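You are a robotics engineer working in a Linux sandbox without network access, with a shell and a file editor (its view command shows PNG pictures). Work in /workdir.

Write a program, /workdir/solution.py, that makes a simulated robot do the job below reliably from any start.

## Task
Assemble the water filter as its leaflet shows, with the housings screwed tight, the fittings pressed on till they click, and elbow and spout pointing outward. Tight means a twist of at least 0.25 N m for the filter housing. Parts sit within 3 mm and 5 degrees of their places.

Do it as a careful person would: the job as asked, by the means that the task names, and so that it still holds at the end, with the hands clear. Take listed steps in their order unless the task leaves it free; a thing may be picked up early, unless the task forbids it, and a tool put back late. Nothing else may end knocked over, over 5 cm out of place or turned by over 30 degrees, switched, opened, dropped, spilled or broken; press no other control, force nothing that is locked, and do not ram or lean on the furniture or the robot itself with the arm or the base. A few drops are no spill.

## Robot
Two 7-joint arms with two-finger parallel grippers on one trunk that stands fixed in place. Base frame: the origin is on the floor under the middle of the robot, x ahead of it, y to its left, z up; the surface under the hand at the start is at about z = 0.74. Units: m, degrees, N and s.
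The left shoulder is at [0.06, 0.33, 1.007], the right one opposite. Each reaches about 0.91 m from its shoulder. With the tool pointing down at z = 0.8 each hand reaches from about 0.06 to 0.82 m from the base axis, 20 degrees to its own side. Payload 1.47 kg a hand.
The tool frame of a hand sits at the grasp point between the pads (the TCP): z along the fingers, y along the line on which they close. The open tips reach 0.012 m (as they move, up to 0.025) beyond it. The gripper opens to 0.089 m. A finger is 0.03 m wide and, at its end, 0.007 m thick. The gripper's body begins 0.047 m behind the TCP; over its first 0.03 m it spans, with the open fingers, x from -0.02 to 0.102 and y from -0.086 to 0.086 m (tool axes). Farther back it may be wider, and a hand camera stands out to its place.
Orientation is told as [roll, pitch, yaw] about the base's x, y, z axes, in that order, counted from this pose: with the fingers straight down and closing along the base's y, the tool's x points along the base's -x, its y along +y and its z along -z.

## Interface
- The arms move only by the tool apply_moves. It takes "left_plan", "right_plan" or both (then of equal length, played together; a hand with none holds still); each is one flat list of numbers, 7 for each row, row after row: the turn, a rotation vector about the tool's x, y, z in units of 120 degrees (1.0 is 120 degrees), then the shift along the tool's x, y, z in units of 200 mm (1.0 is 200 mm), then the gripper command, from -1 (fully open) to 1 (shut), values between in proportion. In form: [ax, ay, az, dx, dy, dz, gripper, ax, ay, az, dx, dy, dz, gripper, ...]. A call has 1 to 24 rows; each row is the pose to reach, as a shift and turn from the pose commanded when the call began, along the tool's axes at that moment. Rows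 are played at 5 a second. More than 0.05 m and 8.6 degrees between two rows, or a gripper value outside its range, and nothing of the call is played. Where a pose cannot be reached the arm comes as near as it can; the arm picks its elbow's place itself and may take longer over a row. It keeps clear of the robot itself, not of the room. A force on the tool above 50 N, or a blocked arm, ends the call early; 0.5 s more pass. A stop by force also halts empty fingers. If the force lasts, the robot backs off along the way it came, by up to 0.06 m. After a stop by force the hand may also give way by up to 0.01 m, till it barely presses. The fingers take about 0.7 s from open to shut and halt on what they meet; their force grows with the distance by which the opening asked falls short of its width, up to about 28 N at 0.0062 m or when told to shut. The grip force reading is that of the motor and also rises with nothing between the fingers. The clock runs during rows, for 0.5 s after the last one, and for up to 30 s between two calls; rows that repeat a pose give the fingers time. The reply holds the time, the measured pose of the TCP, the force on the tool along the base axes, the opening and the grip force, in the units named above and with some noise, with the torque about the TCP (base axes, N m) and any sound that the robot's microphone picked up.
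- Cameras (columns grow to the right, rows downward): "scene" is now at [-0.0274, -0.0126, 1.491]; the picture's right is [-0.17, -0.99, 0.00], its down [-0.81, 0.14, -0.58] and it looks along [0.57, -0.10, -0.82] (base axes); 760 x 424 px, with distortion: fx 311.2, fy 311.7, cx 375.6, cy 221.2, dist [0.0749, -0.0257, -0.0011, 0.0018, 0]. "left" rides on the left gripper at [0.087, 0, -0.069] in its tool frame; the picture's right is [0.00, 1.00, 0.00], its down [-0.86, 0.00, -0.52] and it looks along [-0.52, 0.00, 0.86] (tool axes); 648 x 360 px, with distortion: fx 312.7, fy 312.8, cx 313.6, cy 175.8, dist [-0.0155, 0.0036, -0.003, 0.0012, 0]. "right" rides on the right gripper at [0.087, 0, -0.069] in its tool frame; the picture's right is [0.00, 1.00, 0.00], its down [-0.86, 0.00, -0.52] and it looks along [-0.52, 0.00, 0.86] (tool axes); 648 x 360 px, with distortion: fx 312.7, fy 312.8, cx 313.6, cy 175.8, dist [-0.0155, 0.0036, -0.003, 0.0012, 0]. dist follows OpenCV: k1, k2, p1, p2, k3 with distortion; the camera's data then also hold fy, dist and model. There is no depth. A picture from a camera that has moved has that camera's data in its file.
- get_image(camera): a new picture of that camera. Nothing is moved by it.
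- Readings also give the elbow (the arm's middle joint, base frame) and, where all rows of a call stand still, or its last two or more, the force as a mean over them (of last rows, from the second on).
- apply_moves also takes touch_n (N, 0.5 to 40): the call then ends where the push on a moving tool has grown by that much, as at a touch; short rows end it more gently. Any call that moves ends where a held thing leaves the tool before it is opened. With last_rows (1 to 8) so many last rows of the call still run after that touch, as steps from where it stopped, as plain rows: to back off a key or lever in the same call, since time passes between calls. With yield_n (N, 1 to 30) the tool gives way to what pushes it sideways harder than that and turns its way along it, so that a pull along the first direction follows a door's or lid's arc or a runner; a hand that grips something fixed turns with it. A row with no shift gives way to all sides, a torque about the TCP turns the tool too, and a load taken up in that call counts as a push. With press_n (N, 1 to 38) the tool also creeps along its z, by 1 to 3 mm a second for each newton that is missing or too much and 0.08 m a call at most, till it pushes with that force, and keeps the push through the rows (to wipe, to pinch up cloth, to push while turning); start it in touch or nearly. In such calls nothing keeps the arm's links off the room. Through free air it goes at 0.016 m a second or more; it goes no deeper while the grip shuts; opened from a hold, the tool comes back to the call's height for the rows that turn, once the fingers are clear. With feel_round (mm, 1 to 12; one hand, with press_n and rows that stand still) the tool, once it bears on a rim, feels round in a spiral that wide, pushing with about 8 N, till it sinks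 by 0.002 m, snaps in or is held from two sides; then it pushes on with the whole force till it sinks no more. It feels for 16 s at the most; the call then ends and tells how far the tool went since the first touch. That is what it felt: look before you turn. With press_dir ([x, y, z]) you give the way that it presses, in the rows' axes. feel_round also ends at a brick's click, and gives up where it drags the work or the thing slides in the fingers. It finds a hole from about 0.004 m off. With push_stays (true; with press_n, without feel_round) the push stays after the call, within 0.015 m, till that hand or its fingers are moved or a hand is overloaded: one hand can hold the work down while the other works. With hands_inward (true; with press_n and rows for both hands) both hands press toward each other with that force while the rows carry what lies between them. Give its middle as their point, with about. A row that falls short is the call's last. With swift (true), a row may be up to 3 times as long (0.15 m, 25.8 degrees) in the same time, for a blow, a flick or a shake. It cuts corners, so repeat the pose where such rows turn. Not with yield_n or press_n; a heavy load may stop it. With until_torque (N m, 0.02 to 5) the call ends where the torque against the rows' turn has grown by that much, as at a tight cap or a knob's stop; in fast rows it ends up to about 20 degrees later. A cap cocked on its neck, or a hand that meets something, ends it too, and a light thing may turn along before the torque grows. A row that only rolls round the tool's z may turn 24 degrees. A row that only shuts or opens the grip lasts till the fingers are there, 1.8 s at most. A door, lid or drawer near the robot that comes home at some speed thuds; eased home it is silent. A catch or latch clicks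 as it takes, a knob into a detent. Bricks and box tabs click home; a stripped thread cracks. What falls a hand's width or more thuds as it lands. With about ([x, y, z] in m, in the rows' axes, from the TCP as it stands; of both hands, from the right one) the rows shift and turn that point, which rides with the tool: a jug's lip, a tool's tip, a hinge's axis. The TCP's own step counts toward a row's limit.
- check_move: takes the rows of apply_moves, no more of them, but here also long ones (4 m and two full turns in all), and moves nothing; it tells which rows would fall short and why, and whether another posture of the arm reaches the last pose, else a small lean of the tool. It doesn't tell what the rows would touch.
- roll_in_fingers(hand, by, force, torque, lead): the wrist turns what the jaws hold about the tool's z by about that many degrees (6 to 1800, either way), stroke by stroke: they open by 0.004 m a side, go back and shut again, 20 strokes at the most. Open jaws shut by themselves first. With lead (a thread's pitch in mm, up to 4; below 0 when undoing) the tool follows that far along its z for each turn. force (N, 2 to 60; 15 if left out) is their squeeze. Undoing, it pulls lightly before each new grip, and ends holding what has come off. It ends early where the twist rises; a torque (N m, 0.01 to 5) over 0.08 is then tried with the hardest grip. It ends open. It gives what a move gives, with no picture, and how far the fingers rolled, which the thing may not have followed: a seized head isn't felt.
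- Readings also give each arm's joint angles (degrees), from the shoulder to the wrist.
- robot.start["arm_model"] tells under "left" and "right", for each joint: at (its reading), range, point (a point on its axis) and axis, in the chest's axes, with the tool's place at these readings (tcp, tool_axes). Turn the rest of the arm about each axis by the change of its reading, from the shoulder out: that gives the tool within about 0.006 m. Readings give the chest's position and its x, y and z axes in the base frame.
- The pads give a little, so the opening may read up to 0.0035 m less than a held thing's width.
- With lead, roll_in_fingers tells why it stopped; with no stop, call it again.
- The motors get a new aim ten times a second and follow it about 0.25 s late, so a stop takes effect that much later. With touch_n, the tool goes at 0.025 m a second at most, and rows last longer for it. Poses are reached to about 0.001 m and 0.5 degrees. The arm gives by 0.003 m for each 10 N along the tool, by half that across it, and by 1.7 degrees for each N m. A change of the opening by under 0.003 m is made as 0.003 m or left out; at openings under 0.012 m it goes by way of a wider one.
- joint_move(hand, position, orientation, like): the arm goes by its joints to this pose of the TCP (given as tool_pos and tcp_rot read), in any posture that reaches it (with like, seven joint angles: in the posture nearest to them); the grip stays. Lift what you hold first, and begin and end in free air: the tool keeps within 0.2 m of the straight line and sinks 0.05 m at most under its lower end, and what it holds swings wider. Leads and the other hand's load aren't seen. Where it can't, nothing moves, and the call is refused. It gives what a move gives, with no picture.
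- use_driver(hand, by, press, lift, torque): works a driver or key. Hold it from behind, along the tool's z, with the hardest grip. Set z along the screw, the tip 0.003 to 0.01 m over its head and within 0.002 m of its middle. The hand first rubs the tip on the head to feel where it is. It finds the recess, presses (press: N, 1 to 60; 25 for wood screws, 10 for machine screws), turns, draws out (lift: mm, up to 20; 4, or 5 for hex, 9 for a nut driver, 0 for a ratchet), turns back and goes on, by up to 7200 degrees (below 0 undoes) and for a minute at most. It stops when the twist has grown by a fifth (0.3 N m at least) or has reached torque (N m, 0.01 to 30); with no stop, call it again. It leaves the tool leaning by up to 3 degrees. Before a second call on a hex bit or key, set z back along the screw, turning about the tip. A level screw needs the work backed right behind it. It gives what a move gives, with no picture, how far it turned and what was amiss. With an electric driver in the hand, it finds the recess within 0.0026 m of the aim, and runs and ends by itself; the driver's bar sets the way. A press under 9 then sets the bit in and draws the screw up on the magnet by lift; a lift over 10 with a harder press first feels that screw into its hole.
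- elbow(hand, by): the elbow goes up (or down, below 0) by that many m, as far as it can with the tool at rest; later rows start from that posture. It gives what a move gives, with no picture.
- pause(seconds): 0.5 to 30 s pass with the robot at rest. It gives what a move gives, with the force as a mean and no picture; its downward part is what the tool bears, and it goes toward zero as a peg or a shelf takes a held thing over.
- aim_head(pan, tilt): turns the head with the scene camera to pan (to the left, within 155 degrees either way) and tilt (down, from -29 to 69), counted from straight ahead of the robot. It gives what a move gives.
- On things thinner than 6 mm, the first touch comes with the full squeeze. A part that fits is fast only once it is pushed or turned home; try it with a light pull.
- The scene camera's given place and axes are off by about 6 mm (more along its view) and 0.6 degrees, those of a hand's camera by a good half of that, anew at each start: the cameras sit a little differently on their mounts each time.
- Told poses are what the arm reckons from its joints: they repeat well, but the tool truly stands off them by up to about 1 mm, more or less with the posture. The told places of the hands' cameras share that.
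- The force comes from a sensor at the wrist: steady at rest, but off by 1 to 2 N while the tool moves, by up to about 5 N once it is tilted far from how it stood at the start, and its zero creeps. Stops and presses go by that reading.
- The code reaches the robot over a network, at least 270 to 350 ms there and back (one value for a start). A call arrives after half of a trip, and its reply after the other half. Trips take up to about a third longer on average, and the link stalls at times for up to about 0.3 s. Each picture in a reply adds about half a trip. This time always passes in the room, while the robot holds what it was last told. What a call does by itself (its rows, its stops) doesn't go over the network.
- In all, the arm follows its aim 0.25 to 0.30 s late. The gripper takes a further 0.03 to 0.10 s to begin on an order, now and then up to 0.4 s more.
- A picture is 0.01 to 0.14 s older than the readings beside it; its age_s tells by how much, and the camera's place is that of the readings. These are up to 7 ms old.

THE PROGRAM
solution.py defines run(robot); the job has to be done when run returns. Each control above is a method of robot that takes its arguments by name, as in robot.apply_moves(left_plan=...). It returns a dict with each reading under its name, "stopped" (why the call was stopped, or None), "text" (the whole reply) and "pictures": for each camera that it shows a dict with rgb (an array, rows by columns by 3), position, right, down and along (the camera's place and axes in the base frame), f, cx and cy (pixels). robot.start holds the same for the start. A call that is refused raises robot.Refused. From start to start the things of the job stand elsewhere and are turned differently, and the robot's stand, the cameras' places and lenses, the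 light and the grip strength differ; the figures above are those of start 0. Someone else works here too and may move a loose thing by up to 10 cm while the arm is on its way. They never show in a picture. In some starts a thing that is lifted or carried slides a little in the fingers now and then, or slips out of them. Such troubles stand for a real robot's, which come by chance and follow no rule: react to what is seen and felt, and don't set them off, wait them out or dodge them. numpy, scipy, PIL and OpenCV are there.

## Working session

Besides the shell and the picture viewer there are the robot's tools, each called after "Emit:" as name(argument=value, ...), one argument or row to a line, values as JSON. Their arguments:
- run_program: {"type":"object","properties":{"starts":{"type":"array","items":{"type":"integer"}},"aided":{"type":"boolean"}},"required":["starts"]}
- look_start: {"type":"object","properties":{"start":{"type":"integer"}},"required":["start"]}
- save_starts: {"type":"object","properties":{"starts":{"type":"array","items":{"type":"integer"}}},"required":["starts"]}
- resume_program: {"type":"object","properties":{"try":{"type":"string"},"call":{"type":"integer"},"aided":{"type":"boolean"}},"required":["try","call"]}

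Start 0 reads:
time_s: 0.0
left_tool_pos: [0.4485, 0.1142, 1.0469]
left_tcp_rot: [-0.1, 0.0, 0.1]
left_contact_force: [0.0, 0.0, 0.0]
left_wrist_torque: [0.0, 0.0, 0.0]
left_grip_width: 0.0889
left_grasp_force: 0.0
left_joint angles: [27.2, -6.8, 1.7, 111.3, 0.3, 75.5, -151.1]
left_elbow: [0.0742, 0.3212, 1.304]
right_tool_pos: [0.4689, -0.3035, 1.0289]
right_tcp_rot: [-0.1, 0.0, 0.0]
right_contact_force: [0.0, 0.0, 0.0]
right_wrist_torque: [0.0, 0.0, 0.0]
right_grip_width: 0.0889
right_grasp_force: 0.0
right_joint angles: [67.9, -25.2, -54.0, 119.9, -20.8, 76.5, -158.3]
right_elbow: [0.0631, -0.436, 1.2851]
chest position: [0.0003, 0.0001, 1.0071]
chest axes: [[1.0, 0.0004, 0.0], [-0.0004, 1.0, 0.0], [0.0, 0.0, 1.0]]
head pan, tilt: [-9.6, 54.9]
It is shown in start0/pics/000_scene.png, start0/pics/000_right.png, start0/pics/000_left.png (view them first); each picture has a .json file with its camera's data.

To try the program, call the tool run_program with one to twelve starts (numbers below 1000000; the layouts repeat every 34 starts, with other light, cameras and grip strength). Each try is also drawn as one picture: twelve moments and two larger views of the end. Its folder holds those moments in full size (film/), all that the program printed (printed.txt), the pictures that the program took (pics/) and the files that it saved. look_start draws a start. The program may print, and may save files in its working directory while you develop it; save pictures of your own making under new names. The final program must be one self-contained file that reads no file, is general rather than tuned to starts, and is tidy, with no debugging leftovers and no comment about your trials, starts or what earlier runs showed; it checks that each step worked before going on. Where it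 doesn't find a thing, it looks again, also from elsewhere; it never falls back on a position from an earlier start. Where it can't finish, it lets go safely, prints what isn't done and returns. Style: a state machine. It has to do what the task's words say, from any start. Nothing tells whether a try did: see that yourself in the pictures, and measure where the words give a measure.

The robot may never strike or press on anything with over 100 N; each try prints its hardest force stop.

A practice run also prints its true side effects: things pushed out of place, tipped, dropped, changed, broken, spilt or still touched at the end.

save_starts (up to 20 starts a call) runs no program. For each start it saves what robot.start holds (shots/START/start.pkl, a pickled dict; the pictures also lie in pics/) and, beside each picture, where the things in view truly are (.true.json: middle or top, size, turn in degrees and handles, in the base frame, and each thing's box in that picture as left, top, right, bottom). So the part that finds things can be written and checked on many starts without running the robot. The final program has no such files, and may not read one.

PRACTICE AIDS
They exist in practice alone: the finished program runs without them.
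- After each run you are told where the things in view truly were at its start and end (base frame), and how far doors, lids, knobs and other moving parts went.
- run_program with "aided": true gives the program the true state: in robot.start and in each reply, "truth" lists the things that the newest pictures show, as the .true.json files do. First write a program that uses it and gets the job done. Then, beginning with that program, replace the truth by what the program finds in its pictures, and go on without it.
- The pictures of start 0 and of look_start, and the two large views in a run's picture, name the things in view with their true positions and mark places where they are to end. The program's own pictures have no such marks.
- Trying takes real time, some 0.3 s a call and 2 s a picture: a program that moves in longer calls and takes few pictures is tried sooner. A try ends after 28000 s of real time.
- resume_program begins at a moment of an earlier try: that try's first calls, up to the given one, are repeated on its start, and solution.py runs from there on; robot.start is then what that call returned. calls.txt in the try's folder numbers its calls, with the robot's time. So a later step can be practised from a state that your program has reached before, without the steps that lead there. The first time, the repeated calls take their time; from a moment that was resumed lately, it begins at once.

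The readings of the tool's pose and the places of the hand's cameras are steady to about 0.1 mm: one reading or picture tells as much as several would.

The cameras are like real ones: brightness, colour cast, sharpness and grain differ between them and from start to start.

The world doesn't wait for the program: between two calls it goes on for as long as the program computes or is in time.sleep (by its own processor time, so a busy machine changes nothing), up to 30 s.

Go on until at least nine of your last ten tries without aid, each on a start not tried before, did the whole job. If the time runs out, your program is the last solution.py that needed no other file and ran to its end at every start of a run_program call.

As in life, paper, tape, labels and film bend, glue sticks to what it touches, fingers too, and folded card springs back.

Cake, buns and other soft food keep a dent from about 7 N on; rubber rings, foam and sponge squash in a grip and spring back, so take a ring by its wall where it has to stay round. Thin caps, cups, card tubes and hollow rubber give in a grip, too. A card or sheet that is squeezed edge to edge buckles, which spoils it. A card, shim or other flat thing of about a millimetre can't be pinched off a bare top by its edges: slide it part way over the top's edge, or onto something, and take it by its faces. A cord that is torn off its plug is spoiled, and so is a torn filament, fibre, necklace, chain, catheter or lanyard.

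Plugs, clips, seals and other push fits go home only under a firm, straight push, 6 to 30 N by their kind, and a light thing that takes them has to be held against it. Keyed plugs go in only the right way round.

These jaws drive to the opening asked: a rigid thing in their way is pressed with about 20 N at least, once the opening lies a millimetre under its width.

```bash
cd /workdir; ls -laR . | head -50; cat start0/pics/*.json; nproc; free -g; python3 -c "import cv2, scipy, numpy; print(cv2.__version__, scipy.__version__, numpy.__version__)"; pip list 2>/dev/null
```

```text
.:
total 16
drwxr-xr-x  4 agent agent 4096 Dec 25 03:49 .
drwxr-xr-x 22 root  root  4096 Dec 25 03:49 ..
drwxr-xr-x  2 agent agent 4096 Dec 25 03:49 pics
drwxr-xr-x  3 agent agent 4096 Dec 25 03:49 start0

./pics:
total 8
drwxr-xr-x 2 agent agent 4096 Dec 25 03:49 .
drwxr-xr-x 4 agent agent 4096 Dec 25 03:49 ..

./start0:
total 12
drwxr-xr-x 3 agent agent 4096 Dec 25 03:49 .
drwxr-xr-x 4 agent agent 4096 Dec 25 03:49 ..
drwxr-xr-x 2 agent agent 4096 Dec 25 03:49 pics

./start0/pics:
total 1052
drwxr-xr-x 2 agent agent   4096 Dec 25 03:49 .
drwxr-xr-x 3 agent agent   4096 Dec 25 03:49 ..
-rw-r--r-- 1 agent agent    274 Jan  1  1970 000_left.json
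-rw-r--r-- 1 agent agent 339240 Jan  1  1970 000_left.png
-rw-r--r-- 1 agent agent    273 Jan  1  1970 000_right.json
-rw-r--r-- 1 agent agent 293147 Jan  1  1970 000_right.png
-rw-r--r-- 1 agent agent    277 Jan  1  1970 000_scene.json
-rw-r--r-- 1 agent agent 421886 Jan  1  1970 000_scene.png
{"position": [0.361, 0.1139, 1.1169], "right": [-0.0011, 1.0, -0.0008], "down": [0.8559, 0.0014, 0.5172], "along": [0.5172, -0.0002, -0.8559], "f": 312.7, "cx": 313.6, "cy": 175.8, "fy": 312.8, "dist": [-0.0155, 0.0036, -0.003, 0.0012, 0], "model": "radial", "age_s": 0.038}{"position": [0.3826, -0.3035, 1.0984], "right": [0.0001, 1.0, -0.0007], "down": [0.8561, 0.0002, 0.517], "along": [0.517, -0.0006, -0.8561], "f": 312.7, "cx": 313.6, "cy": 175.8, "fy": 312.8, "dist": [-0.0155, 0.0036, -0.003, 0.0012, 0], "model": "radial", "age_s": 0.021}{"position": [-0.0274, -0.0126, 1.491], "right": [-0.166, -0.9861, 0.0], "down": [-0.8064, 0.1358, -0.5756], "along": [0.5676, -0.0956, -0.8177], "f": 311.2, "cx": 375.6, "cy": 221.2, "fy": 311.7, "dist": [0.0749, -0.0257, -0.0011, 0.0018, 0], "model": "radial", "age_s": 0.02}2
               total        used        free      shared  buff/cache   available
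Mem:               3           0           3           0           0           3
Swap:              0           0           0
4.12.0 1.16.1 2.3.5
```

View /workdir/start0/pics/000_scene.png

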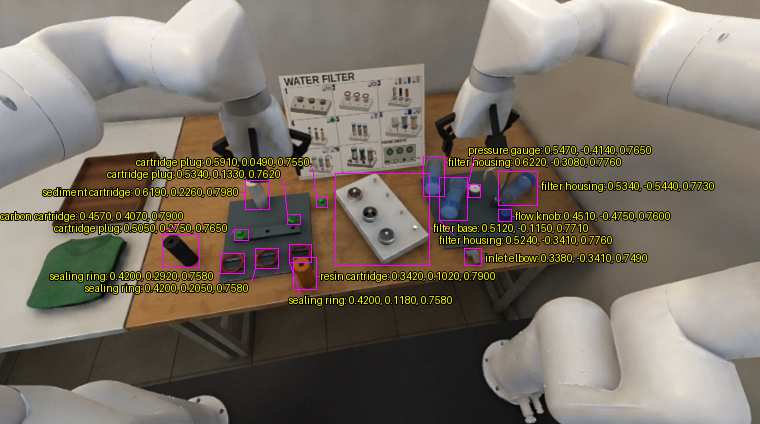

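View /workdir/start0/pics/000_right.png

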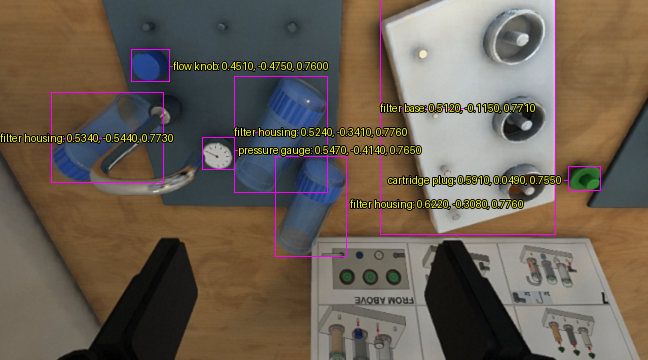

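View /workdir/start0/pics/000_left.png

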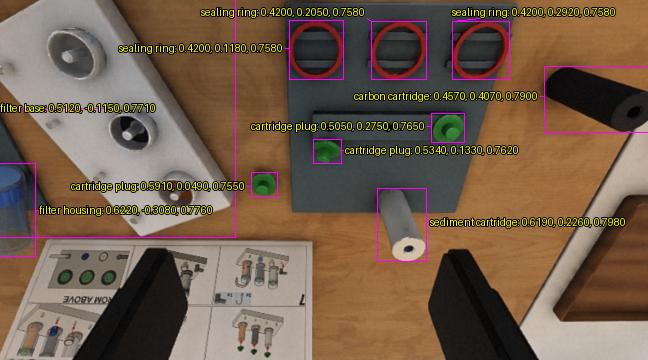

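Emit:
save_starts(
  starts=[0,1,2,3,4,5,6,7,8,9,10,11,12,13,14,15,16,17,18,19],
)

```text
shots/0: start.pkl, pics/000_scene.true.json, pics/000_right.true.json, pics/000_left.true.json
shots/1: start.pkl, pics/000_scene.true.json, pics/000_right.true.json, pics/000_left.true.json
shots/2: start.pkl, pics/000_scene.true.json, pics/000_right.true.json, pics/000_left.true.json
shots/3: start.pkl, pics/000_scene.true.json, pics/000_right.true.json, pics/000_left.true.json
shots/4: start.pkl, pics/000_scene.true.json, pics/000_right.true.json, pics/000_left.true.json
shots/5: start.pkl, pics/000_scene.true.json, pics/000_right.true.json, pics/000_left.true.json
shots/6: start.pkl, pics/000_scene.true.json, pics/000_right.true.json, pics/000_left.true.json
shots/7: start.pkl, pics/000_scene.true.json, pics/000_right.true.json, pics/000_left.true.json
shots/8: start.pkl, pics/000_scene.true.json, pics/000_right.true.json, pics/000_left.true.json
shots/9: start.pkl, pics/000_scene.true.json, pics/000_right.true.json, pics/000_left.true.json
shots/10: start.pkl, pics/000_scene.true.json, pics/000_right.true.json, pics/000_left.true.json
shots/11: start.pkl, pics/000_scene.true.json, pics/000_right.true.json, pics/000_left.true.json
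shots/12: start.pkl, pics/000_scene.true.json, pics/000_right.true.json, pics/000_left.true.json
shots/13: start.pkl, pics/000_scene.true.json, pics/000_right.true.json, pics/000_left.true.json
shots/14: start.pkl, pics/000_scene.true.json, pics/000_right.true.json, pics/000_left.true.json
shots/15: start.pkl, pics/000_scene.true.json, pics/000_right.true.json, pics/000_left.true.json
shots/16: start.pkl, pics/000_scene.true.json, pics/000_right.true.json, pics/000_left.true.json
shots/17: start.pkl, pics/000_scene.true.json, pics/000_right.true.json, pics/000_left.true.json
shots/18: start.pkl, pics/000_scene.true.json, pics/000_right.true.json, pics/000_left.true.json
shots/19: start.pkl, pics/000_scene.true.json, pics/000_right.true.json, pics/000_left.true.json
```

Emit:
look_start(
  start=1,
)

```text
time_s: 0.0
left_tool_pos: [0.4231, 0.187, 1.0077]
left_tcp_rot: [-0.1, 0.0, 0.1]
left_contact_force: [0.0, 0.0, 0.0]
left_wrist_torque: [0.0, 0.0, 0.0]
left_grip_width: 0.089
left_grasp_force: 0.0
left_joint angles: [38.6, -17.3, -15.2, 127.2, -4.7, 69.5, -154.3]
left_elbow: [0.0382, 0.365, 1.302]
right_tool_pos: [0.4228, -0.1883, 1.0859]
right_tcp_rot: [0.0, 0.0, 0.0]
right_contact_force: [0.0, 0.0, 0.0]
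right_wrist_torque: [0.0, 0.0, 0.0]
right_grip_width: 0.089
right_grasp_force: 0.0
right_joint angles: [82.1, -28.3, -46.8, 114.1, -20.3, 86.3, -139.7]
right_elbow: [0.083, -0.441, 1.2819]
chest position: [-0.0001, -0.0, 1.007]
chest axes: [[1.0, 0.0004, 0.0], [-0.0004, 1.0, 0.0], [0.0, 0.0, 1.0]]
head pan, tilt: [-10.7, 52.3]
pictures: runs/002_start1/pics/000_scene.png, runs/002_start1/pics/000_right.png, runs/002_start1/pics/000_left.png
```

```bash
cd /workdir; ls shots/0 shots/0/pics; python3 - <<'E'
import json,pickle
d=json.load(open('shots/0/pics/000_scene.true.json'))
print(type(d))
for t in (d if isinstance(d,list) else d.items()): print(t)
s=pickle.load(open('shots/0/start.pkl','rb'))
for k,v in s.items():
    if k=='pictures':
        for c,p in v.items(): print(c,{a:(b if a!='rgb' else b.shape) for a,b in p.items()})
    else: print(k,v)
E
```

```text
shots/0:
pics
start.pkl

shots/0/pics:
000_left.json
000_left.png
000_left.true.json
000_right.json
000_right.png
000_right.true.json
000_scene.json
000_scene.png
000_scene.true.json
<class 'dict'>
('time_s', 0.0)
('things', [{'name': 'filter base', 'centre': [0.512, -0.115, 0.771], 'size': [0.28, 0.15, 0.062], 'yaw': 22.0, 'tilt': 0, 'foot_top_z': [0.74, 0.802], 'box': [335, 173, 429, 265]}, {'name': 'sealing ring', 'centre': [0.42, 0.292, 0.758], 'size': [0.056, 0.056, 0.005], 'yaw': -90.0, 'tilt': 0, 'foot_top_z': [0.756, 0.761], 'box': [220, 253, 244, 273]}, {'name': 'sediment cartridge', 'centre': [0.619, 0.226, 0.798], 'size': [0.036, 0.038, 0.1], 'yaw': 162.0, 'tilt': 0, 'foot_top_z': [0.748, 0.848], 'box': [245, 180, 269, 209]}, {'name': 'cartridge plug', 'centre': [0.505, 0.275, 0.765], 'size': [0.036, 0.036, 0.03], 'yaw': -90.0, 'tilt': 0, 'foot_top_z': [0.75, 0.78], 'box': [234, 229, 248, 240]}, {'name':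 'sealing ring', 'centre': [0.42, 0.205, 0.758], 'size': [0.056, 0.056, 0.005], 'yaw': -90.0, 'tilt': 0, 'foot_top_z': [0.756, 0.761], 'box': [255, 248, 278, 268]}, {'name': 'carbon cartridge', 'centre': [0.457, 0.407, 0.79], 'size': [0.036, 0.038, 0.1], 'yaw': 21.0, 'tilt': 0, 'foot_top_z': [0.74, 0.84], 'box': [162, 234, 199, 267]}, {'name': 'cartridge plug', 'centre': [0.534, 0.133, 0.762], 'size': [0.036, 0.036, 0.03], 'yaw': 118.0, 'tilt': 40, 'foot_top_z': [0.735, 0.789], 'box': [287, 214, 300, 224]}, {'name': 'sealing ring', 'centre': [0.42, 0.118, 0.758], 'size': [0.056, 0.056, 0.005], 'yaw': -90.0, 'tilt': 0, 'foot_top_z': [0.756, 0.761], 'box': [289, 244, 311, 262]}, {'name': 'resin cartridge', 'centre': [0.342, 0.102, 0.79], 'size': [0.036, 0.038, 0.1], 'yaw': -43.0, 'tilt': 0, 'foot_top_z': [0.74, 0.84], 'box': [293, 257, 316, 289]}, {'name': 'cartridge plug', 'centre': [0.591, 0.049, 0.755], 'size': [0.036, 0.036, 0.03], 'yaw': -43.0, 'tilt': 0, 'foot_top_z': [0.74, 0.77], 'box': [316, 197, 327, 207]}, {'name': 'filter housing', 'centre': [0.622, -0.308, 0.776], 'size': [0.056, 0.056, 0.124], 'yaw': 0.0, 'tilt': 90, 'foot_top_z': [0.747, 0.804], 'box': [423, 156, 444, 196]}, {'name': 'filter housing', 'centre': [0.524, -0.341, 0.776], 'size': [0.056, 0.056, 0.124], 'yaw': -31.0, 'tilt': 90, 'foot_top_z': [0.747, 0.804], 'box': [439, 177, 467, 220]}, {'name': 'filter housing', 'centre': [0.534, -0.544, 0.773], 'size': [0.056, 0.056, 0.124], 'yaw': -90.0, 'tilt': 95, 'foot_top_z': [0.738, 0.807], 'box': [498, 171, 537, 205]}, {'name': 'inlet elbow', 'centre': [0.338, -0.341, 0.749], 'size': [0.044, 0.02, 0.032], 'yaw': 3.0, 'tilt': 90, 'foot_top_z': [0.738, 0.761], 'box': [464, 248, 481, 265]}, {'name': 'pressure gauge', 'centre': [0.547, -0.414, 0.765], 'size':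 [0.034, 0.034, 0.034], 'yaw': 29.0, 'tilt': 0, 'foot_top_z': [0.748, 0.782], 'box': [468, 184, 480, 197]}, {'name': 'flow knob', 'centre': [0.451, -0.475, 0.76], 'size': [0.028, 0.028, 0.024], 'yaw': -90.0, 'tilt': 0, 'foot_top_z': [0.748, 0.772], 'box': [498, 209, 511, 221]}])
stopped None
text time_s: 0.0
left_tool_pos: [0.4485, 0.1142, 1.0469]
left_tcp_rot: [-0.1, 0.0, 0.1]
left_contact_force: [0.0, 0.0, 0.0]
left_wrist_torque: [0.0, 0.0, 0.0]
left_grip_width: 0.0889
left_grasp_force: 0.0
left_joint angles: [27.2, -6.8, 1.7, 111.3, 0.3, 75.5, -151.1]
left_elbow: [0.0742, 0.3212, 1.304]
right_tool_pos: [0.4689, -0.3035, 1.0289]
right_tcp_rot: [-0.1, 0.0, 0.0]
right_contact_force: [0.0, 0.0, 0.0]
right_wrist_torque: [0.0, 0.0, 0.0]
right_grip_width: 0.0889
right_grasp_force: 0.0
right_joint angles: [67.9, -25.2, -54.0, 119.9, -20.8, 76.5, -158.3]
right_elbow: [0.0631, -0.436, 1.2851]
chest position: [0.0003, 0.0001, 1.0071]
chest axes: [[1.0, 0.0004, 0.0], [-0.0004, 1.0, 0.0], [0.0, 0.0, 1.0]]
head pan, tilt: [-9.6, 54.9]
time_s 0.0
left_tool_pos [0.4485, 0.1142, 1.0469]
left_tcp_rot [-0.1, 0.0, 0.1]
left_contact_force [0.0, 0.0, 0.0]
left_wrist_torque [0.0, 0.0, 0.0]
left_grip_width 0.0889
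left_grasp_force 0.0
left_joint angles [27.2, -6.8, 1.7, 111.3, 0.3, 75.5, -151.1]
left_elbow [0.0742, 0.3212, 1.304]
right_tool_pos [0.4689, -0.3035, 1.0289]
right_tcp_rot [-0.1, 0.0, 0.0]
right_contact_force [0.0, 0.0, 0.0]
right_wrist_torque [0.0, 0.0, 0.0]
right_grip_width 0.0889
right_grasp_force 0.0
right_joint angles [67.9, -25.2, -54.0, 119.9, -20.8, 76.5, -158.3]
right_elbow [0.0631, -0.436, 1.2851]
chest position [0.0003, 0.0001, 1.0071]
chest axes [[1.0, 0.0004, 0.0], [-0.0004, 1.0, 0.0], [0.0, 0.0, 1.0]]
head pan, tilt [-9.6, 54.9]
scene {'position': array([-0.0274, -0.0126,  1.491 ]), 'right': array([-0.166 , -0.9861,  0.    ]), 'down': array([-0.8064,  0.1358, -0.5756]), 'along': array([ 0.5676, -0.0956, -0.8177]), 'f': 311.2, 'cx': 375.6, 'cy': 221.2, 'fy': 311.7, 'dist': array([ 0.0749, -0.0257, -0.0011,  0.0018,  0.    ]), 'model': 'radial', 'age_s': 0.02, 'rgb': (424, 760, 3)}
right {'position': array([ 0.3826, -0.3035,  1.0984]), 'right': array([ 1.e-04,  1.e+00, -7.e-04]), 'down': array([8.561e-01, 2.000e-04, 5.170e-01]), 'along': array([ 5.170e-01, -6.000e-04, -8.561e-01]), 'f': 312.7, 'cx': 313.6, 'cy': 175.8, 'fy': 312.8, 'dist': array([-0.0155,  0.0036, -0.003 ,  0.0012,  0.    ]), 'model': 'radial', 'age_s': 0.021, 'rgb': (360, 648, 3)}
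left {'position': array([0.361 , 0.1139, 1.1169]), 'right': array([-1.1e-03,  1.0e+00, -8.0e-04]), 'down': array([0.8559, 0.0014, 0.5172]), 'along': array([ 5.172e-01, -2.000e-04, -8.559e-01]), 'f': 312.7, 'cx': 313.6, 'cy': 175.8, 'fy': 312.8, 'dist': array([-0.0155,  0.0036, -0.003 ,  0.0012,  0.    ]), 'model': 'radial', 'age_s': 0.038, 'rgb': (360, 648, 3)}
arm_model {'left': {'at': [27.24, -6.83, 1.69, 111.26, 0.26, 75.5, -151.08], 'range': [[-175.0, 175.0], [-116.0, 118.0], [-175.0, 175.0], [-3.0, 181.0], [-175.0, 175.0], [-95.0, 178.0], [-175.0, 175.0]], 'point': [[0.06, 0.33, 0.0], [0.06, 0.33, 0.0], [0.029, 0.346, 0.2909], [0.0746, 0.3207, 0.2972], [0.3819, 0.151, 0.2869], [0.3819, 0.151, 0.2869], [0.4485, 0.1142, 0.1899]], 'axis': [[0.0, 0.0, -1.0], [0.4578, 0.8891, 0.0], [0.1058, -0.0545, -0.9929], [0.4836, 0.8753, 0.0035], [-0.8481, 0.4676, 0.2492], [0.4826, 0.8758, -0.0009], [-0.0006, 0.0013, 1.0]], 'slides': [False, False, False, False, False, False, False], 'tcp': [0.4486, 0.114, 0.0402], 'tool_axes': [[-1.0, -0.0011, -0.0006], [-0.0011, 1.0, -0.0013], [0.0006, -0.0013, -1.0]]}, 'right': {'at': [67.87, -25.18, -53.97, 119.87, -20.79, 76.5, -158.26], 'range': [[-175.0, 175.0], [-116.0, 118.0], [-175.0, 175.0], [-3.0, 181.0], [-175.0, 175.0], [-95.0, 178.0], [-175.0, 175.0]], 'point': [[0.06, -0.33, 0.0], [0.06, -0.33, 0.0], [0.0131, -0.4455, 0.2652], [0.0629, -0.4356, 0.2783], [0.3982, -0.3315, 0.2687], [0.3982, -0.3315, 0.2687], [0.4688, -0.3035, 0.1717]], 'axis': [[0.0, 0.0, 1.0], [-0.9264, 0.3766, 0.0], [-0.1602, -0.3941, 0.905], [-0.2693, 0.8995, 0.344], [0.9033, 0.3598, -0.2337], [-0.3703, 0.9289, -0.0011], [0.0001, -0.0012, -1.0]], 'slides': [False, False, False, False, False, False, False], 'tcp': [0.4688, -0.3037, 0.0219], 'tool_axes': [[-1.0, 0.0001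, -0.0001], [0.0001, 1.0, -0.0012], [0.0001, -0.0012, -1.0]]}}
```

View /workdir/runs/002_start1/pics/000_scene.png

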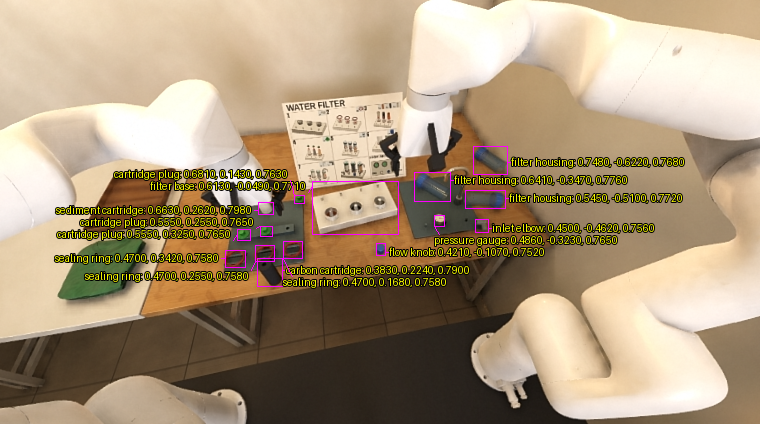

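Emit:
save_starts(
  starts=[20,21,22,23,24,25,26,27,28,29,30,31,32,33,34,35,36,37,38,39],
)

```text
shots/20: start.pkl, pics/000_scene.true.json, pics/000_right.true.json, pics/000_left.true.json
shots/21: start.pkl, pics/000_scene.true.json, pics/000_right.true.json, pics/000_left.true.json
shots/22: start.pkl, pics/000_scene.true.json, pics/000_right.true.json, pics/000_left.true.json
shots/23: start.pkl, pics/000_scene.true.json, pics/000_right.true.json, pics/000_left.true.json
shots/24: start.pkl, pics/000_scene.true.json, pics/000_right.true.json, pics/000_left.true.json
shots/25: start.pkl, pics/000_scene.true.json, pics/000_right.true.json, pics/000_left.true.json
shots/26: start.pkl, pics/000_scene.true.json, pics/000_right.true.json, pics/000_left.true.json
shots/27: start.pkl, pics/000_scene.true.json, pics/000_right.true.json, pics/000_left.true.json
shots/28: start.pkl, pics/000_scene.true.json, pics/000_right.true.json, pics/000_left.true.json
shots/29: start.pkl, pics/000_scene.true.json, pics/000_right.true.json, pics/000_left.true.json
shots/30: start.pkl, pics/000_scene.true.json, pics/000_right.true.json, pics/000_left.true.json
shots/31: start.pkl, pics/000_scene.true.json, pics/000_right.true.json, pics/000_left.true.json
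shots/32: start.pkl, pics/000_scene.true.json, pics/000_right.true.json, pics/000_left.true.json
shots/33: start.pkl, pics/000_scene.true.json, pics/000_right.true.json, pics/000_left.true.json
shots/34: start.pkl, pics/000_scene.true.json, pics/000_right.true.json, pics/000_left.true.json
shots/35: start.pkl, pics/000_scene.true.json, pics/000_right.true.json, pics/000_left.true.json
shots/36: start.pkl, pics/000_scene.true.json, pics/000_right.true.json, pics/000_left.true.json
shots/37: start.pkl, pics/000_scene.true.json, pics/000_right.true.json, pics/000_left.true.json
shots/38: start.pkl, pics/000_scene.true.json, pics/000_right.true.json, pics/000_left.true.json
shots/39: start.pkl, pics/000_scene.true.json, pics/000_right.true.json, pics/000_left.true.json
```

```bash
cd /workdir; mkdir -p dev view; cat > dev/sheet.py <<'E'
import pickle,cv2,numpy as np,sys
def load(i): return pickle.load(open(f'/workdir/shots/{i}/start.pkl','rb'))
if __name__=='__main__':
    for g in range(0,20,4):
        ims=[]
        for i in range(g,g+4):
            s=load(i); im=s['pictures']['scene']['rgb'][40:330,130:630]
            im=cv2.resize(im,None,fx=1.9,fy=1.9,interpolation=cv2.INTER_CUBIC)
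            cv2.putText(im,str(i),(10,30),0,1,(255,0,0),2)
            ims.append(im)
        sh=np.vstack([np.hstack(ims[:2]),np.hstack(ims[2:])])
        cv2.imwrite(f'/workdir/view/sheet{g}.png',sh[:,:,::-1])
E
python3 dev/sheet.py
```

```text
(no output)
```

View /workdir/view/sheet0.png

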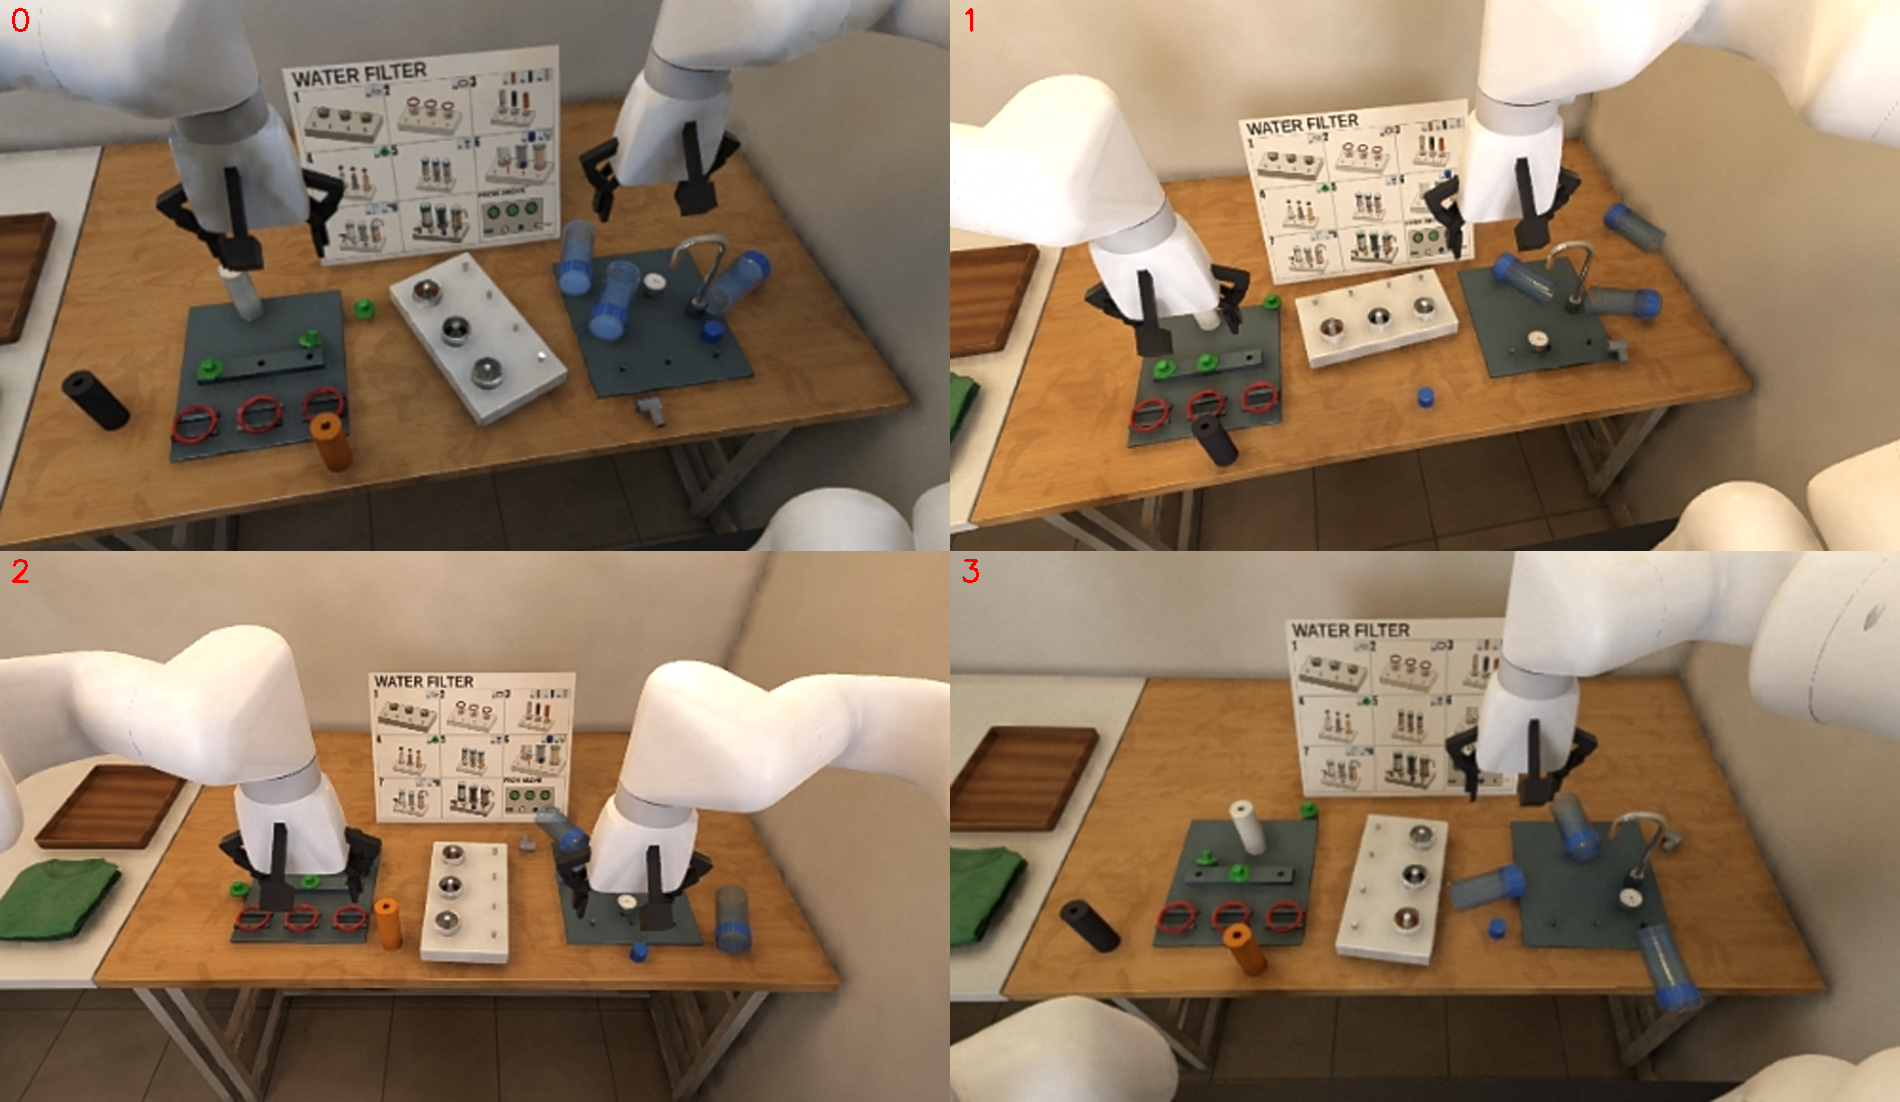

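```bash
cd /workdir; cat > dev/truth.py <<'E'
import json
def things(i):
    out=[]
    for c in ['scene','left','right']:
        for t in json.load(open(f'/workdir/shots/{i}/pics/000_{c}.true.json'))['things']:
            if not any(o['name']==t['name'] and o['centre']==t['centre'] for o in out): out.append(t)
    return out
if __name__=='__main__':
    import collections
    by=collections.defaultdict(list)
    for i in range(34):
        for t in things(i): by[t['name']].append((i,t))
    for n,l in by.items():
        print(n,l[0][1]['size'],len(l), set(k for _,t in l for k in t))
        if n=='sealing ring':
            print('   ',' '.join(f"{i}:{t['centre']}" for i,t in l[::3]))
        else:
            print('   ',' '.join(f"{i}:({t['centre'][0]*1000:.0f},{t['centre'][1]*1000:.0f},{t['centre'][2]*1000:.0f})y{t['yaw']:.0f}t{t['tilt']}" for i,t in l))
E
python3 dev/truth.py
```

```text
filter base [0.28, 0.15, 0.062] 34 {'yaw', 'name', 'box', 'tilt', 'size', 'centre', 'foot_top_z'}
    0:(512,-115,771)y22t0 1:(613,-49,771)y97t0 2:(672,4,771)y-2t0 3:(485,34,771)y172t0 4:(637,22,771)y-90t0 5:(506,-186,771)y-91t0 6:(628,9,771)y-90t0 7:(526,-25,771)y177t0 8:(573,11,771)y-84t0 9:(608,6,771)y-83t0 10:(531,-6,771)y-178t0 11:(426,-122,771)y-180t0 12:(636,-36,771)y-1t0 13:(562,5,771)y125t0 14:(580,121,771)y-176t0 15:(499,-119,771)y-91t0 16:(660,2,771)y-98t0 17:(610,40,771)y-1t0 18:(484,5,771)y-100t0 19:(645,24,771)y-87t0 20:(668,21,771)y98t0 21:(566,16,771)y-91t0 22:(520,5,771)y-90t0 23:(473,-35,771)y0t0 24:(555,-104,771)y-91t0 25:(605,20,771)y-80t0 26:(531,7,771)y54t0 27:(610,50,771)y-100t0 28:(643,-36,771)y-88t0 29:(589,17,771)y-87t0 30:(569,53,771)y-74t0 31:(570,5,771)y-90t0 32:(548,-72,771)y-148t0 33:(652,12,771)y-90t0
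sealing ring [0.056, 0.056, 0.005] 102 {'yaw', 'name', 'box', 'tilt', 'size', 'centre', 'foot_top_z'}
    0:[0.42, 0.292, 0.758] 1:[0.47, 0.342, 0.758] 2:[0.62, 0.392, 0.758] 3:[0.42, 0.392, 0.758] 4:[0.52, 0.392, 0.758] 5:[0.42, 0.192, 0.758] 6:[0.518, 0.377, 0.758] 7:[0.47, 0.342, 0.758] 8:[0.52, 0.392, 0.758] 9:[0.519, 0.4, 0.758] 10:[0.47, 0.342, 0.758] 11:[0.37, 0.242, 0.758] 12:[0.521, 0.396, 0.758] 13:[0.513, 0.386, 0.758] 14:[0.52, 0.442, 0.758] 15:[0.412, 0.296, 0.758] 16:[0.513, 0.388, 0.758] 17:[0.586, 0.43, 0.758] 18:[0.42, 0.392, 0.758] 19:[0.506, 0.417, 0.758] 20:[0.57, 0.392, 0.758] 21:[0.47, 0.392, 0.758] 22:[0.434, 0.383, 0.758] 23:[0.424, 0.38, 0.758] 24:[0.42, 0.292, 0.758] 25:[0.57, 0.392, 0.758] 26:[0.47, 0.392, 0.758] 27:[0.52, 0.442, 0.758] 28:[0.52, 0.342, 0.758] 29:[0.47, 0.392, 0.758] 30:[0.52, 0.442, 0.758] 31:[0.47, 0.392, 0.758] 32:[0.47, 0.292, 0.758] 33:[0.52, 0.392, 0.758]
sediment cartridge [0.036, 0.038, 0.1] 34 {'yaw', 'name', 'box', 'tilt', 'size', 'centre', 'foot_top_z'}
    0:(619,226,798)y162t0 1:(663,262,798)y-78t0 2:(795,305,798)y-90t0 3:(577,291,798)y-123t0 4:(675,286,798)y-126t0 5:(618,119,798)y115t0 6:(709,339,798)y178t0 7:(605,196,798)y176t0 8:(696,352,798)y151t0 9:(652,306,798)y-172t0 10:(655,241,798)y43t0 11:(568,152,798)y-36t0 12:(691,299,798)y-93t0 13:(664,274,798)y-52t0 14:(661,353,798)y-13t0 15:(552,197,798)y18t0 16:(693,261,798)y71t0 17:(742,357,798)y68t0 18:(567,305,798)y-13t0 19:(675,304,798)y-23t0 20:(745,305,798)y-90t0 21:(645,305,798)y-90t0 22:(576,288,798)y-5t0 23:(596,240,798)y113t0 24:(567,207,798)y167t0 25:(755,354,798)y137t0 26:(645,305,798)y-90t0 27:(695,355,798)y-90t0 28:(665,318,798)y94t0 29:(667,279,798)y-169t0 30:(686,417,798)y-115t0 31:(630,308,798)y67t0 32:(661,187,798)y-1t0 33:(717,238,798)y88t0
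cartridge plug [0.036, 0.036, 0.03] 102 {'yaw', 'name', 'box', 'tilt', 'size', 'centre', 'foot_top_z'}
    0:(505,275,765)y-90t0 0:(534,133,762)y118t40 0:(591,49,755)y-43t0 1:(555,325,765)y-90t0 1:(555,255,765)y-90t0 1:(681,143,763)y-38t0 2:(705,375,765)y-90t0 2:(705,305,765)y-90t0 2:(695,440,755)y-156t0 3:(536,368,762)y144t40 3:(505,305,765)y-90t0 3:(662,205,755)y-54t0 4:(574,380,762)y98t40 4:(688,370,763)y-8t0 4:(524,466,755)y104t0 5:(505,175,765)y-90t0 5:(561,81,763)y-88t0 5:(633,258,755)y142t0 6:(575,360,762)y156t40 6:(615,304,765)y-81t0 6:(743,-5,755)y166t0 7:(668,220,763)y-76t0 7:(589,252,763)y-100t0 7:(716,76,755)y40t0 8:(636,330,762)y65t40 8:(672,247,763)y-34t0 8:(630,456,755)y138t0 9:(697,370,763)y-61t0 9:(690,238,763)y-104t0 9:(428,125,755)y4t0 10:(555,325,765)y-90t0 10:(586,252,762)y-129t40 10:(683,121,755)y-119t0 11:(455,225,765)y-90t0 11:(455,155,765)y-90t0 11:(609,270,755)y162t0 12:(605,374,765)y-93t0 12:(601,305,765)y-93t0 12:(437,-30,755)y-99t0 13:(598,370,765)y-90t0 13:(677,361,763)y95t0 13:(750,400,756)y96t56 14:(707,418,763)y-122t0 14:(640,290,762)y82t40 14:(738,-21,755)y91t0 15:(465,195,762)y157t40 15:(611,267,763)y91t0 15:(337,165,755)y-140t0 16:(598,371,765)y-90t0 16:(597,301,765)y-90t0 16:(669,434,756)y-75t52 17:(671,415,765)y-88t0 17:(707,292,762)y166t40 17:(528,160,755)y168t0 18:(505,375,765)y-90t0 18:(505,305,765)y-90t0 18:(401,463,755)y31t0 19:(676,371,763)y-159t0 19:(616,278,762)y-5t40 19:(451,36,755)y118t0 20:(655,375,765)y-90t0 20:(655,305,765)y-90t0 20:(536,87,755)y-156t0 21:(555,375,765)y-90t0 21:(555,305,765)y-90t0 21:(659,232,763)y94t0 22:(604,368,763)y-175t0 22:(523,300,765)y-88t0 22:(376,259,755)y-167t0 23:(580,336,763)y68t0 23:(531,255,762)y-134t40 23:(392,76,755)y5t0 24:(587,146,763)y19t0 24:(590,274,763)y64t0 24:(376,28,755)y-34t0 25:(655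,375,765)y-90t0 25:(734,239,763)y-84t0 25:(471,77,755)y105t0 26:(593,362,763)y5t0 26:(655,361,763)y-52t0 26:(583,438,755)y-1t0 27:(605,425,765)y-90t0 27:(714,419,763)y-82t0 27:(554,526,755)y168t0 28:(605,325,765)y-90t0 28:(671,256,763)y80t0 28:(775,334,755)y53t0 29:(589,365,763)y-167t0 29:(524,286,762)y-79t40 29:(581,456,755)y-159t0 30:(576,381,762)y20t40 30:(675,288,763)y96t0 30:(744,84,755)y36t0 31:(555,375,765)y-90t0 31:(555,305,765)y-90t0 31:(677,160,755)y176t0 32:(555,275,765)y-90t0 32:(555,205,765)y-90t0 32:(390,112,755)y132t0 33:(653,362,763)y-118t0 33:(643,292,762)y124t40 33:(510,-100,755)y96t0
carbon cartridge [0.036, 0.038, 0.1] 34 {'yaw', 'name', 'box', 'tilt', 'size', 'centre', 'foot_top_z'}
    0:(457,407,790)y21t0 1:(383,224,790)y-171t0 2:(748,218,798)y167t0 3:(384,496,790)y-44t0 4:(799,165,787)y115t46 5:(406,285,790)y120t0 6:(444,8,790)y112t0 7:(652,140,798)y-102t0 8:(745,52,790)y-22t0 9:(474,61,790)y167t0 10:(511,416,790)y79t0 11:(285,49,790)y92t0 12:(804,420,790)y57t0 13:(456,485,790)y-59t0 14:(492,549,790)y-169t0 15:(358,-53,790)y-77t0 16:(520,46,790)y-146t0 17:(660,557,790)y-90t0 18:(334,125,790)y46t0 19:(464,139,790)y-130t0 20:(481,279,790)y152t0 21:(413,111,790)y23t0 22:(652,51,790)y104t0 23:(328,315,790)y-172t0 24:(402,378,790)y-23t0 25:(790,131,758)y-164t90 26:(620,215,798)y-72t0 27:(643,542,790)y-110t0 28:(679,466,790)y-100t0 29:(406,113,790)y-51t0 30:(416,235,790)y109t0 31:(377,330,790)y46t0 32:(593,389,758)y1t90 33:(605,193,798)y-40t0
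resin cartridge [0.036, 0.038, 0.1] 34 {'yaw', 'name', 'box', 'tilt', 'size', 'centre', 'foot_top_z'}
    0:(342,102,790)y-43t0 1:(762,328,790)y176t0 2:(577,139,790)y42t0 3:(340,256,790)y-5t0 4:(444,427,790)y159t0 5:(564,18,798)y94t0 6:(750,210,798)y-86t0 7:(767,338,790)y44t0 8:(808,411,790)y-25t0 9:(571,489,758)y-179t90 10:(451,458,790)y175t0 11:(634,81,781)y-77t58 12:(718,399,798)y149t0 13:(744,89,790)y173t0 14:(445,475,790)y45t0 15:(618,41,790)y-21t0 16:(813,404,758)y-86t90 17:(890,504,790)y-73t0 18:(639,72,790)y34t0 19:(768,152,790)y75t0 20:(764,490,758)y-176t90 21:(542,500,758)y-179t90 22:(470,502,790)y-143t0 23:(686,460,790)y134t0 24:(495,402,790)y-58t0 25:(687,540,790)y-64t0 26:(408,468,790)y125t0 27:(702,275,798)y-5t0 28:(454,213,790)y121t0 29:(715,197,790)y93t0 30:(431,452,790)y-14t0 31:(428,49,790)y2t0 32:(506,412,790)y-163t0 33:(766,464,790)y168t0
filter housing [0.056, 0.056, 0.124] 102 {'yaw', 'name', 'box', 'tilt', 'size', 'centre', 'foot_top_z'}
    0:(622,-308,776)y0t90 0:(524,-341,776)y-31t90 0:(534,-544,773)y-90t95 1:(748,-622,768)y113t90 1:(641,-347,776)y-143t90 1:(545,-510,772)y-91t94 2:(846,-194,775)y0t89 2:(726,-232,776)y90t90 2:(612,-466,768)y-17t90 3:(316,-374,770)y180t97 3:(593,-286,776)y-2t90 3:(466,-120,772)y106t86 4:(592,-201,776)y-56t90 4:(694,-284,810)y-95t0 4:(651,-467,768)y-96t90 5:(642,-659,768)y49t90 5:(610,-496,810)y-92t0 5:(631,-233,768)y-114t90 6:(760,-376,774)y0t84 6:(619,-245,776)y87t90 6:(599,-561,768)y128t90 7:(485,-506,772)y-100t94 7:(655,-347,810)y-90t0 7:(626,-431,775)y-79t90 8:(590,-431,773)y-92t95 8:(710,-288,810)y-91t0 8:(788,-390,773)y-2t86 9:(554,-425,774)y-97t84 9:(645,-228,776)y-156t90 9:(658,-444,768)y-107t90 10:(464,-125,768)y-7t90 10:(649,-400,776)y-57t90 10:(556,-514,768)y-25t90 11:(480,-272,772)y90t94 11:(527,-385,776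)y-46t90 11:(360,-365,810)y-105t0 12:(652,-185,776)y162t90 12:(553,-317,776)y-152t90 12:(685,-446,773)y-92t95 13:(615,-458,772)y-93t86 13:(704,-282,776)y-1t90 13:(491,-458,768)y-16t90 14:(412,-54,768)y82t90 14:(674,-294,776)y110t90 14:(769,-101,768)y15t90 15:(369,-243,768)y62t90 15:(590,-427,776)y-143t90 15:(541,-545,772)y-89t94 16:(456,-153,768)y-180t90 16:(679,-337,776)y-62t90 16:(550,-456,772)y-88t86 17:(710,-430,768)y-94t90 17:(732,-250,776)y93t90 17:(779,-62,768)y96t90 18:(629,-194,775)y61t90 18:(600,-295,810)y-90t0 18:(507,-563,768)y55t90 19:(698,-214,775)y12t90 19:(634,-284,776)y-9t90 19:(628,-588,768)y84t90 20:(551,-433,774)y-90t84 20:(726,-300,776)y45t90 20:(633,-156,768)y89t90 21:(441,-391,775)y-123t90 21:(561,-237,776)y-12t90 21:(666,-441,772)y-91t94 22:(347,-152,772)y107t86 22:(577,-308,776)y4t90 22:(678,-407,768)y38t90 23:(680,-397,768)y88t90 23:(583,-349,776)y-88t90 23:(458,-469,768)y162t90 24:(387,-147,768)y-107t90 24:(596,-406,776)y47t90 24:(335,-479,768)y-145t90 25:(608,-186,775)y100t90 25:(732,-294,810)y-90t0 25:(567,-577,768)y15t90 26:(650,-208,810)y-90t0 26:(639,-319,776)y-130t90 26:(748,-396,772)y0t94 27:(608,-430,768)y-124t90 27:(739,-250,775)y-14t90 27:(683,-371,775)y-87t90 28:(481,-191,773)y90t95 28:(682,-370,776)y-130t90 28:(592,-246,776)y91t90 29:(436,0,768)y-117t90 29:(476,-343,776)y147t90 29:(632,-191,775)y121t90 30:(604,-437,768)y-128t90 30:(666,-283,776)y169t90 30:(725,-426,772)y-88t94 31:(547,-455,772)y-90t94 31:(650,-295,810)y-90t0 31:(719,-168,772)y-17t86 32:(676,-307,775)y0t89 32:(543,-328,776)y-53t90 32:(518,-564,768)y-114t90 33:(486,-429,768)y-53t90 33:(688,-306,776)y-64t90 33:(706,-442,772)y-93t94
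inlet elbow [0.044, 0.02, 0.032] 34 {'yaw', 'name', 'box', 'tilt', 'size', 'centre', 'foot_top_z'}
    0:(338,-341,749)y3t90 1:(450,-462,756)y-11t90 2:(838,-123,749)y172t90 3:(583,-457,749)y-49t90 4:(815,-412,749)y167t90 5:(386,-160,749)y-134t90 6:(463,-188,751)y74t68 7:(393,-148,749)y-157t90 8:(435,-135,749)y99t90 9:(431,-420,749)y126t90 10:(415,-508,749)y34t90 11:(466,-620,749)y-123t90 12:(525,144,749)y-152t90 13:(753,22,749)y-110t90 14:(490,-449,749)y144t90 15:(329,-118,749)y-132t90 16:(661,-190,757)y17t90 17:(491,-261,749)y97t90 18:(628,-17,749)y105t90 19:(491,-182,757)y150t90 20:(820,-24,749)y-125t90 21:(526,-471,749)y94t90 22:(373,57,749)y168t90 23:(336,-431,749)y102t90 24:(346,-541,749)y-3t90 25:(829,-470,749)y128t90 26:(520,-477,749)y2t90 27:(760,-13,749)y-97t90 28:(674,-548,749)y14t90 29:(458,-148,749)y146t90 30:(725,-342,757)y154t90 31:(642,-411,755)y30t90 32:(544,-615,749)y-59t90 33:(486,98,749)y-73t90
pressure gauge [0.034, 0.034, 0.034] 34 {'yaw', 'name', 'box', 'tilt', 'size', 'centre', 'foot_top_z'}
    0:(547,-414,765)y29t0 1:(486,-323,765)y46t0 2:(643,-286,765)y-108t0 3:(438,-347,765)y-30t0 4:(504,-243,765)y78t0 5:(426,-522,765)y-145t0 6:(696,-229,765)y87t0 7:(456,-305,765)y85t0 8:(620,-227,765)y-19t0 9:(555,-247,765)y-3t0 10:(529,-280,765)y91t0 11:(521,-468,765)y-105t0 12:(548,-234,765)y90t0 13:(518,-342,765)y94t0 14:(584,-194,765)y-74t0 15:(530,-353,765)y13t0 16:(534,-256,765)y-152t0 17:(596,-220,765)y66t0 18:(407,-312,765)y-173t0 19:(562,-232,765)y129t0 20:(568,-350,765)y-40t0 21:(478,-262,765)y51t0 22:(476,-250,765)y61t0 23:(484,-258,765)y-121t0 24:(486,-336,765)y104t0 25:(589,-329,765)y-80t0 26:(457,-264,765)y92t0 27:(618,-194,765)y80t0 28:(538,-324,765)y127t0 29:(513,-240,765)y21t0 30:(531,-253,765)y95t0 31:(465,-295,765)y-90t0 32:(663,-390,765)y26t0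 33:(600,-209,765)y-59t0
flow knob [0.028, 0.028, 0.024] 34 {'yaw', 'name', 'box', 'tilt', 'size', 'centre', 'foot_top_z'}
    0:(451,-475,760)y-90t0 1:(421,-107,752)y36t0 2:(551,-294,752)y147t0 3:(398,-132,752)y-130t0 4:(504,-91,752)y-158t0 5:(357,-408,752)y-131t0 6:(439,-270,752)y-85t0 7:(434,-177,752)y-43t0 8:(687,-200,760)y-37t0 9:(434,-192,752)y-99t0 10:(655,-129,752)y-63t0 11:(291,-417,752)y0t0 12:(455,-162,752)y-51t0 13:(436,-267,752)y112t0 14:(462,-116,752)y-93t0 15:(332,-404,752)y-75t0 16:(457,53,752)y-47t0 17:(595,-83,752)y-13t0 18:(375,-467,752)y-79t0 19:(493,-377,760)y-84t0 20:(485,-326,752)y74t0 21:(359,-279,752)y-47t0 22:(559,-454,754)y-167t90 23:(340,-242,752)y-75t0 24:(552,-298,760)y-6t0 25:(681,-221,760)y122t0 26:(590,-204,760)y-148t0 27:(445,-134,752)y-44t0 28:(785,-205,752)y-91t0 29:(461,-498,752)y61t0 30:(760,-74,752)y25t0 31:(452,-42,752)y-151t0 32:(760,-543,752)y159t0 33:(577,-369,760)y-126t0
```

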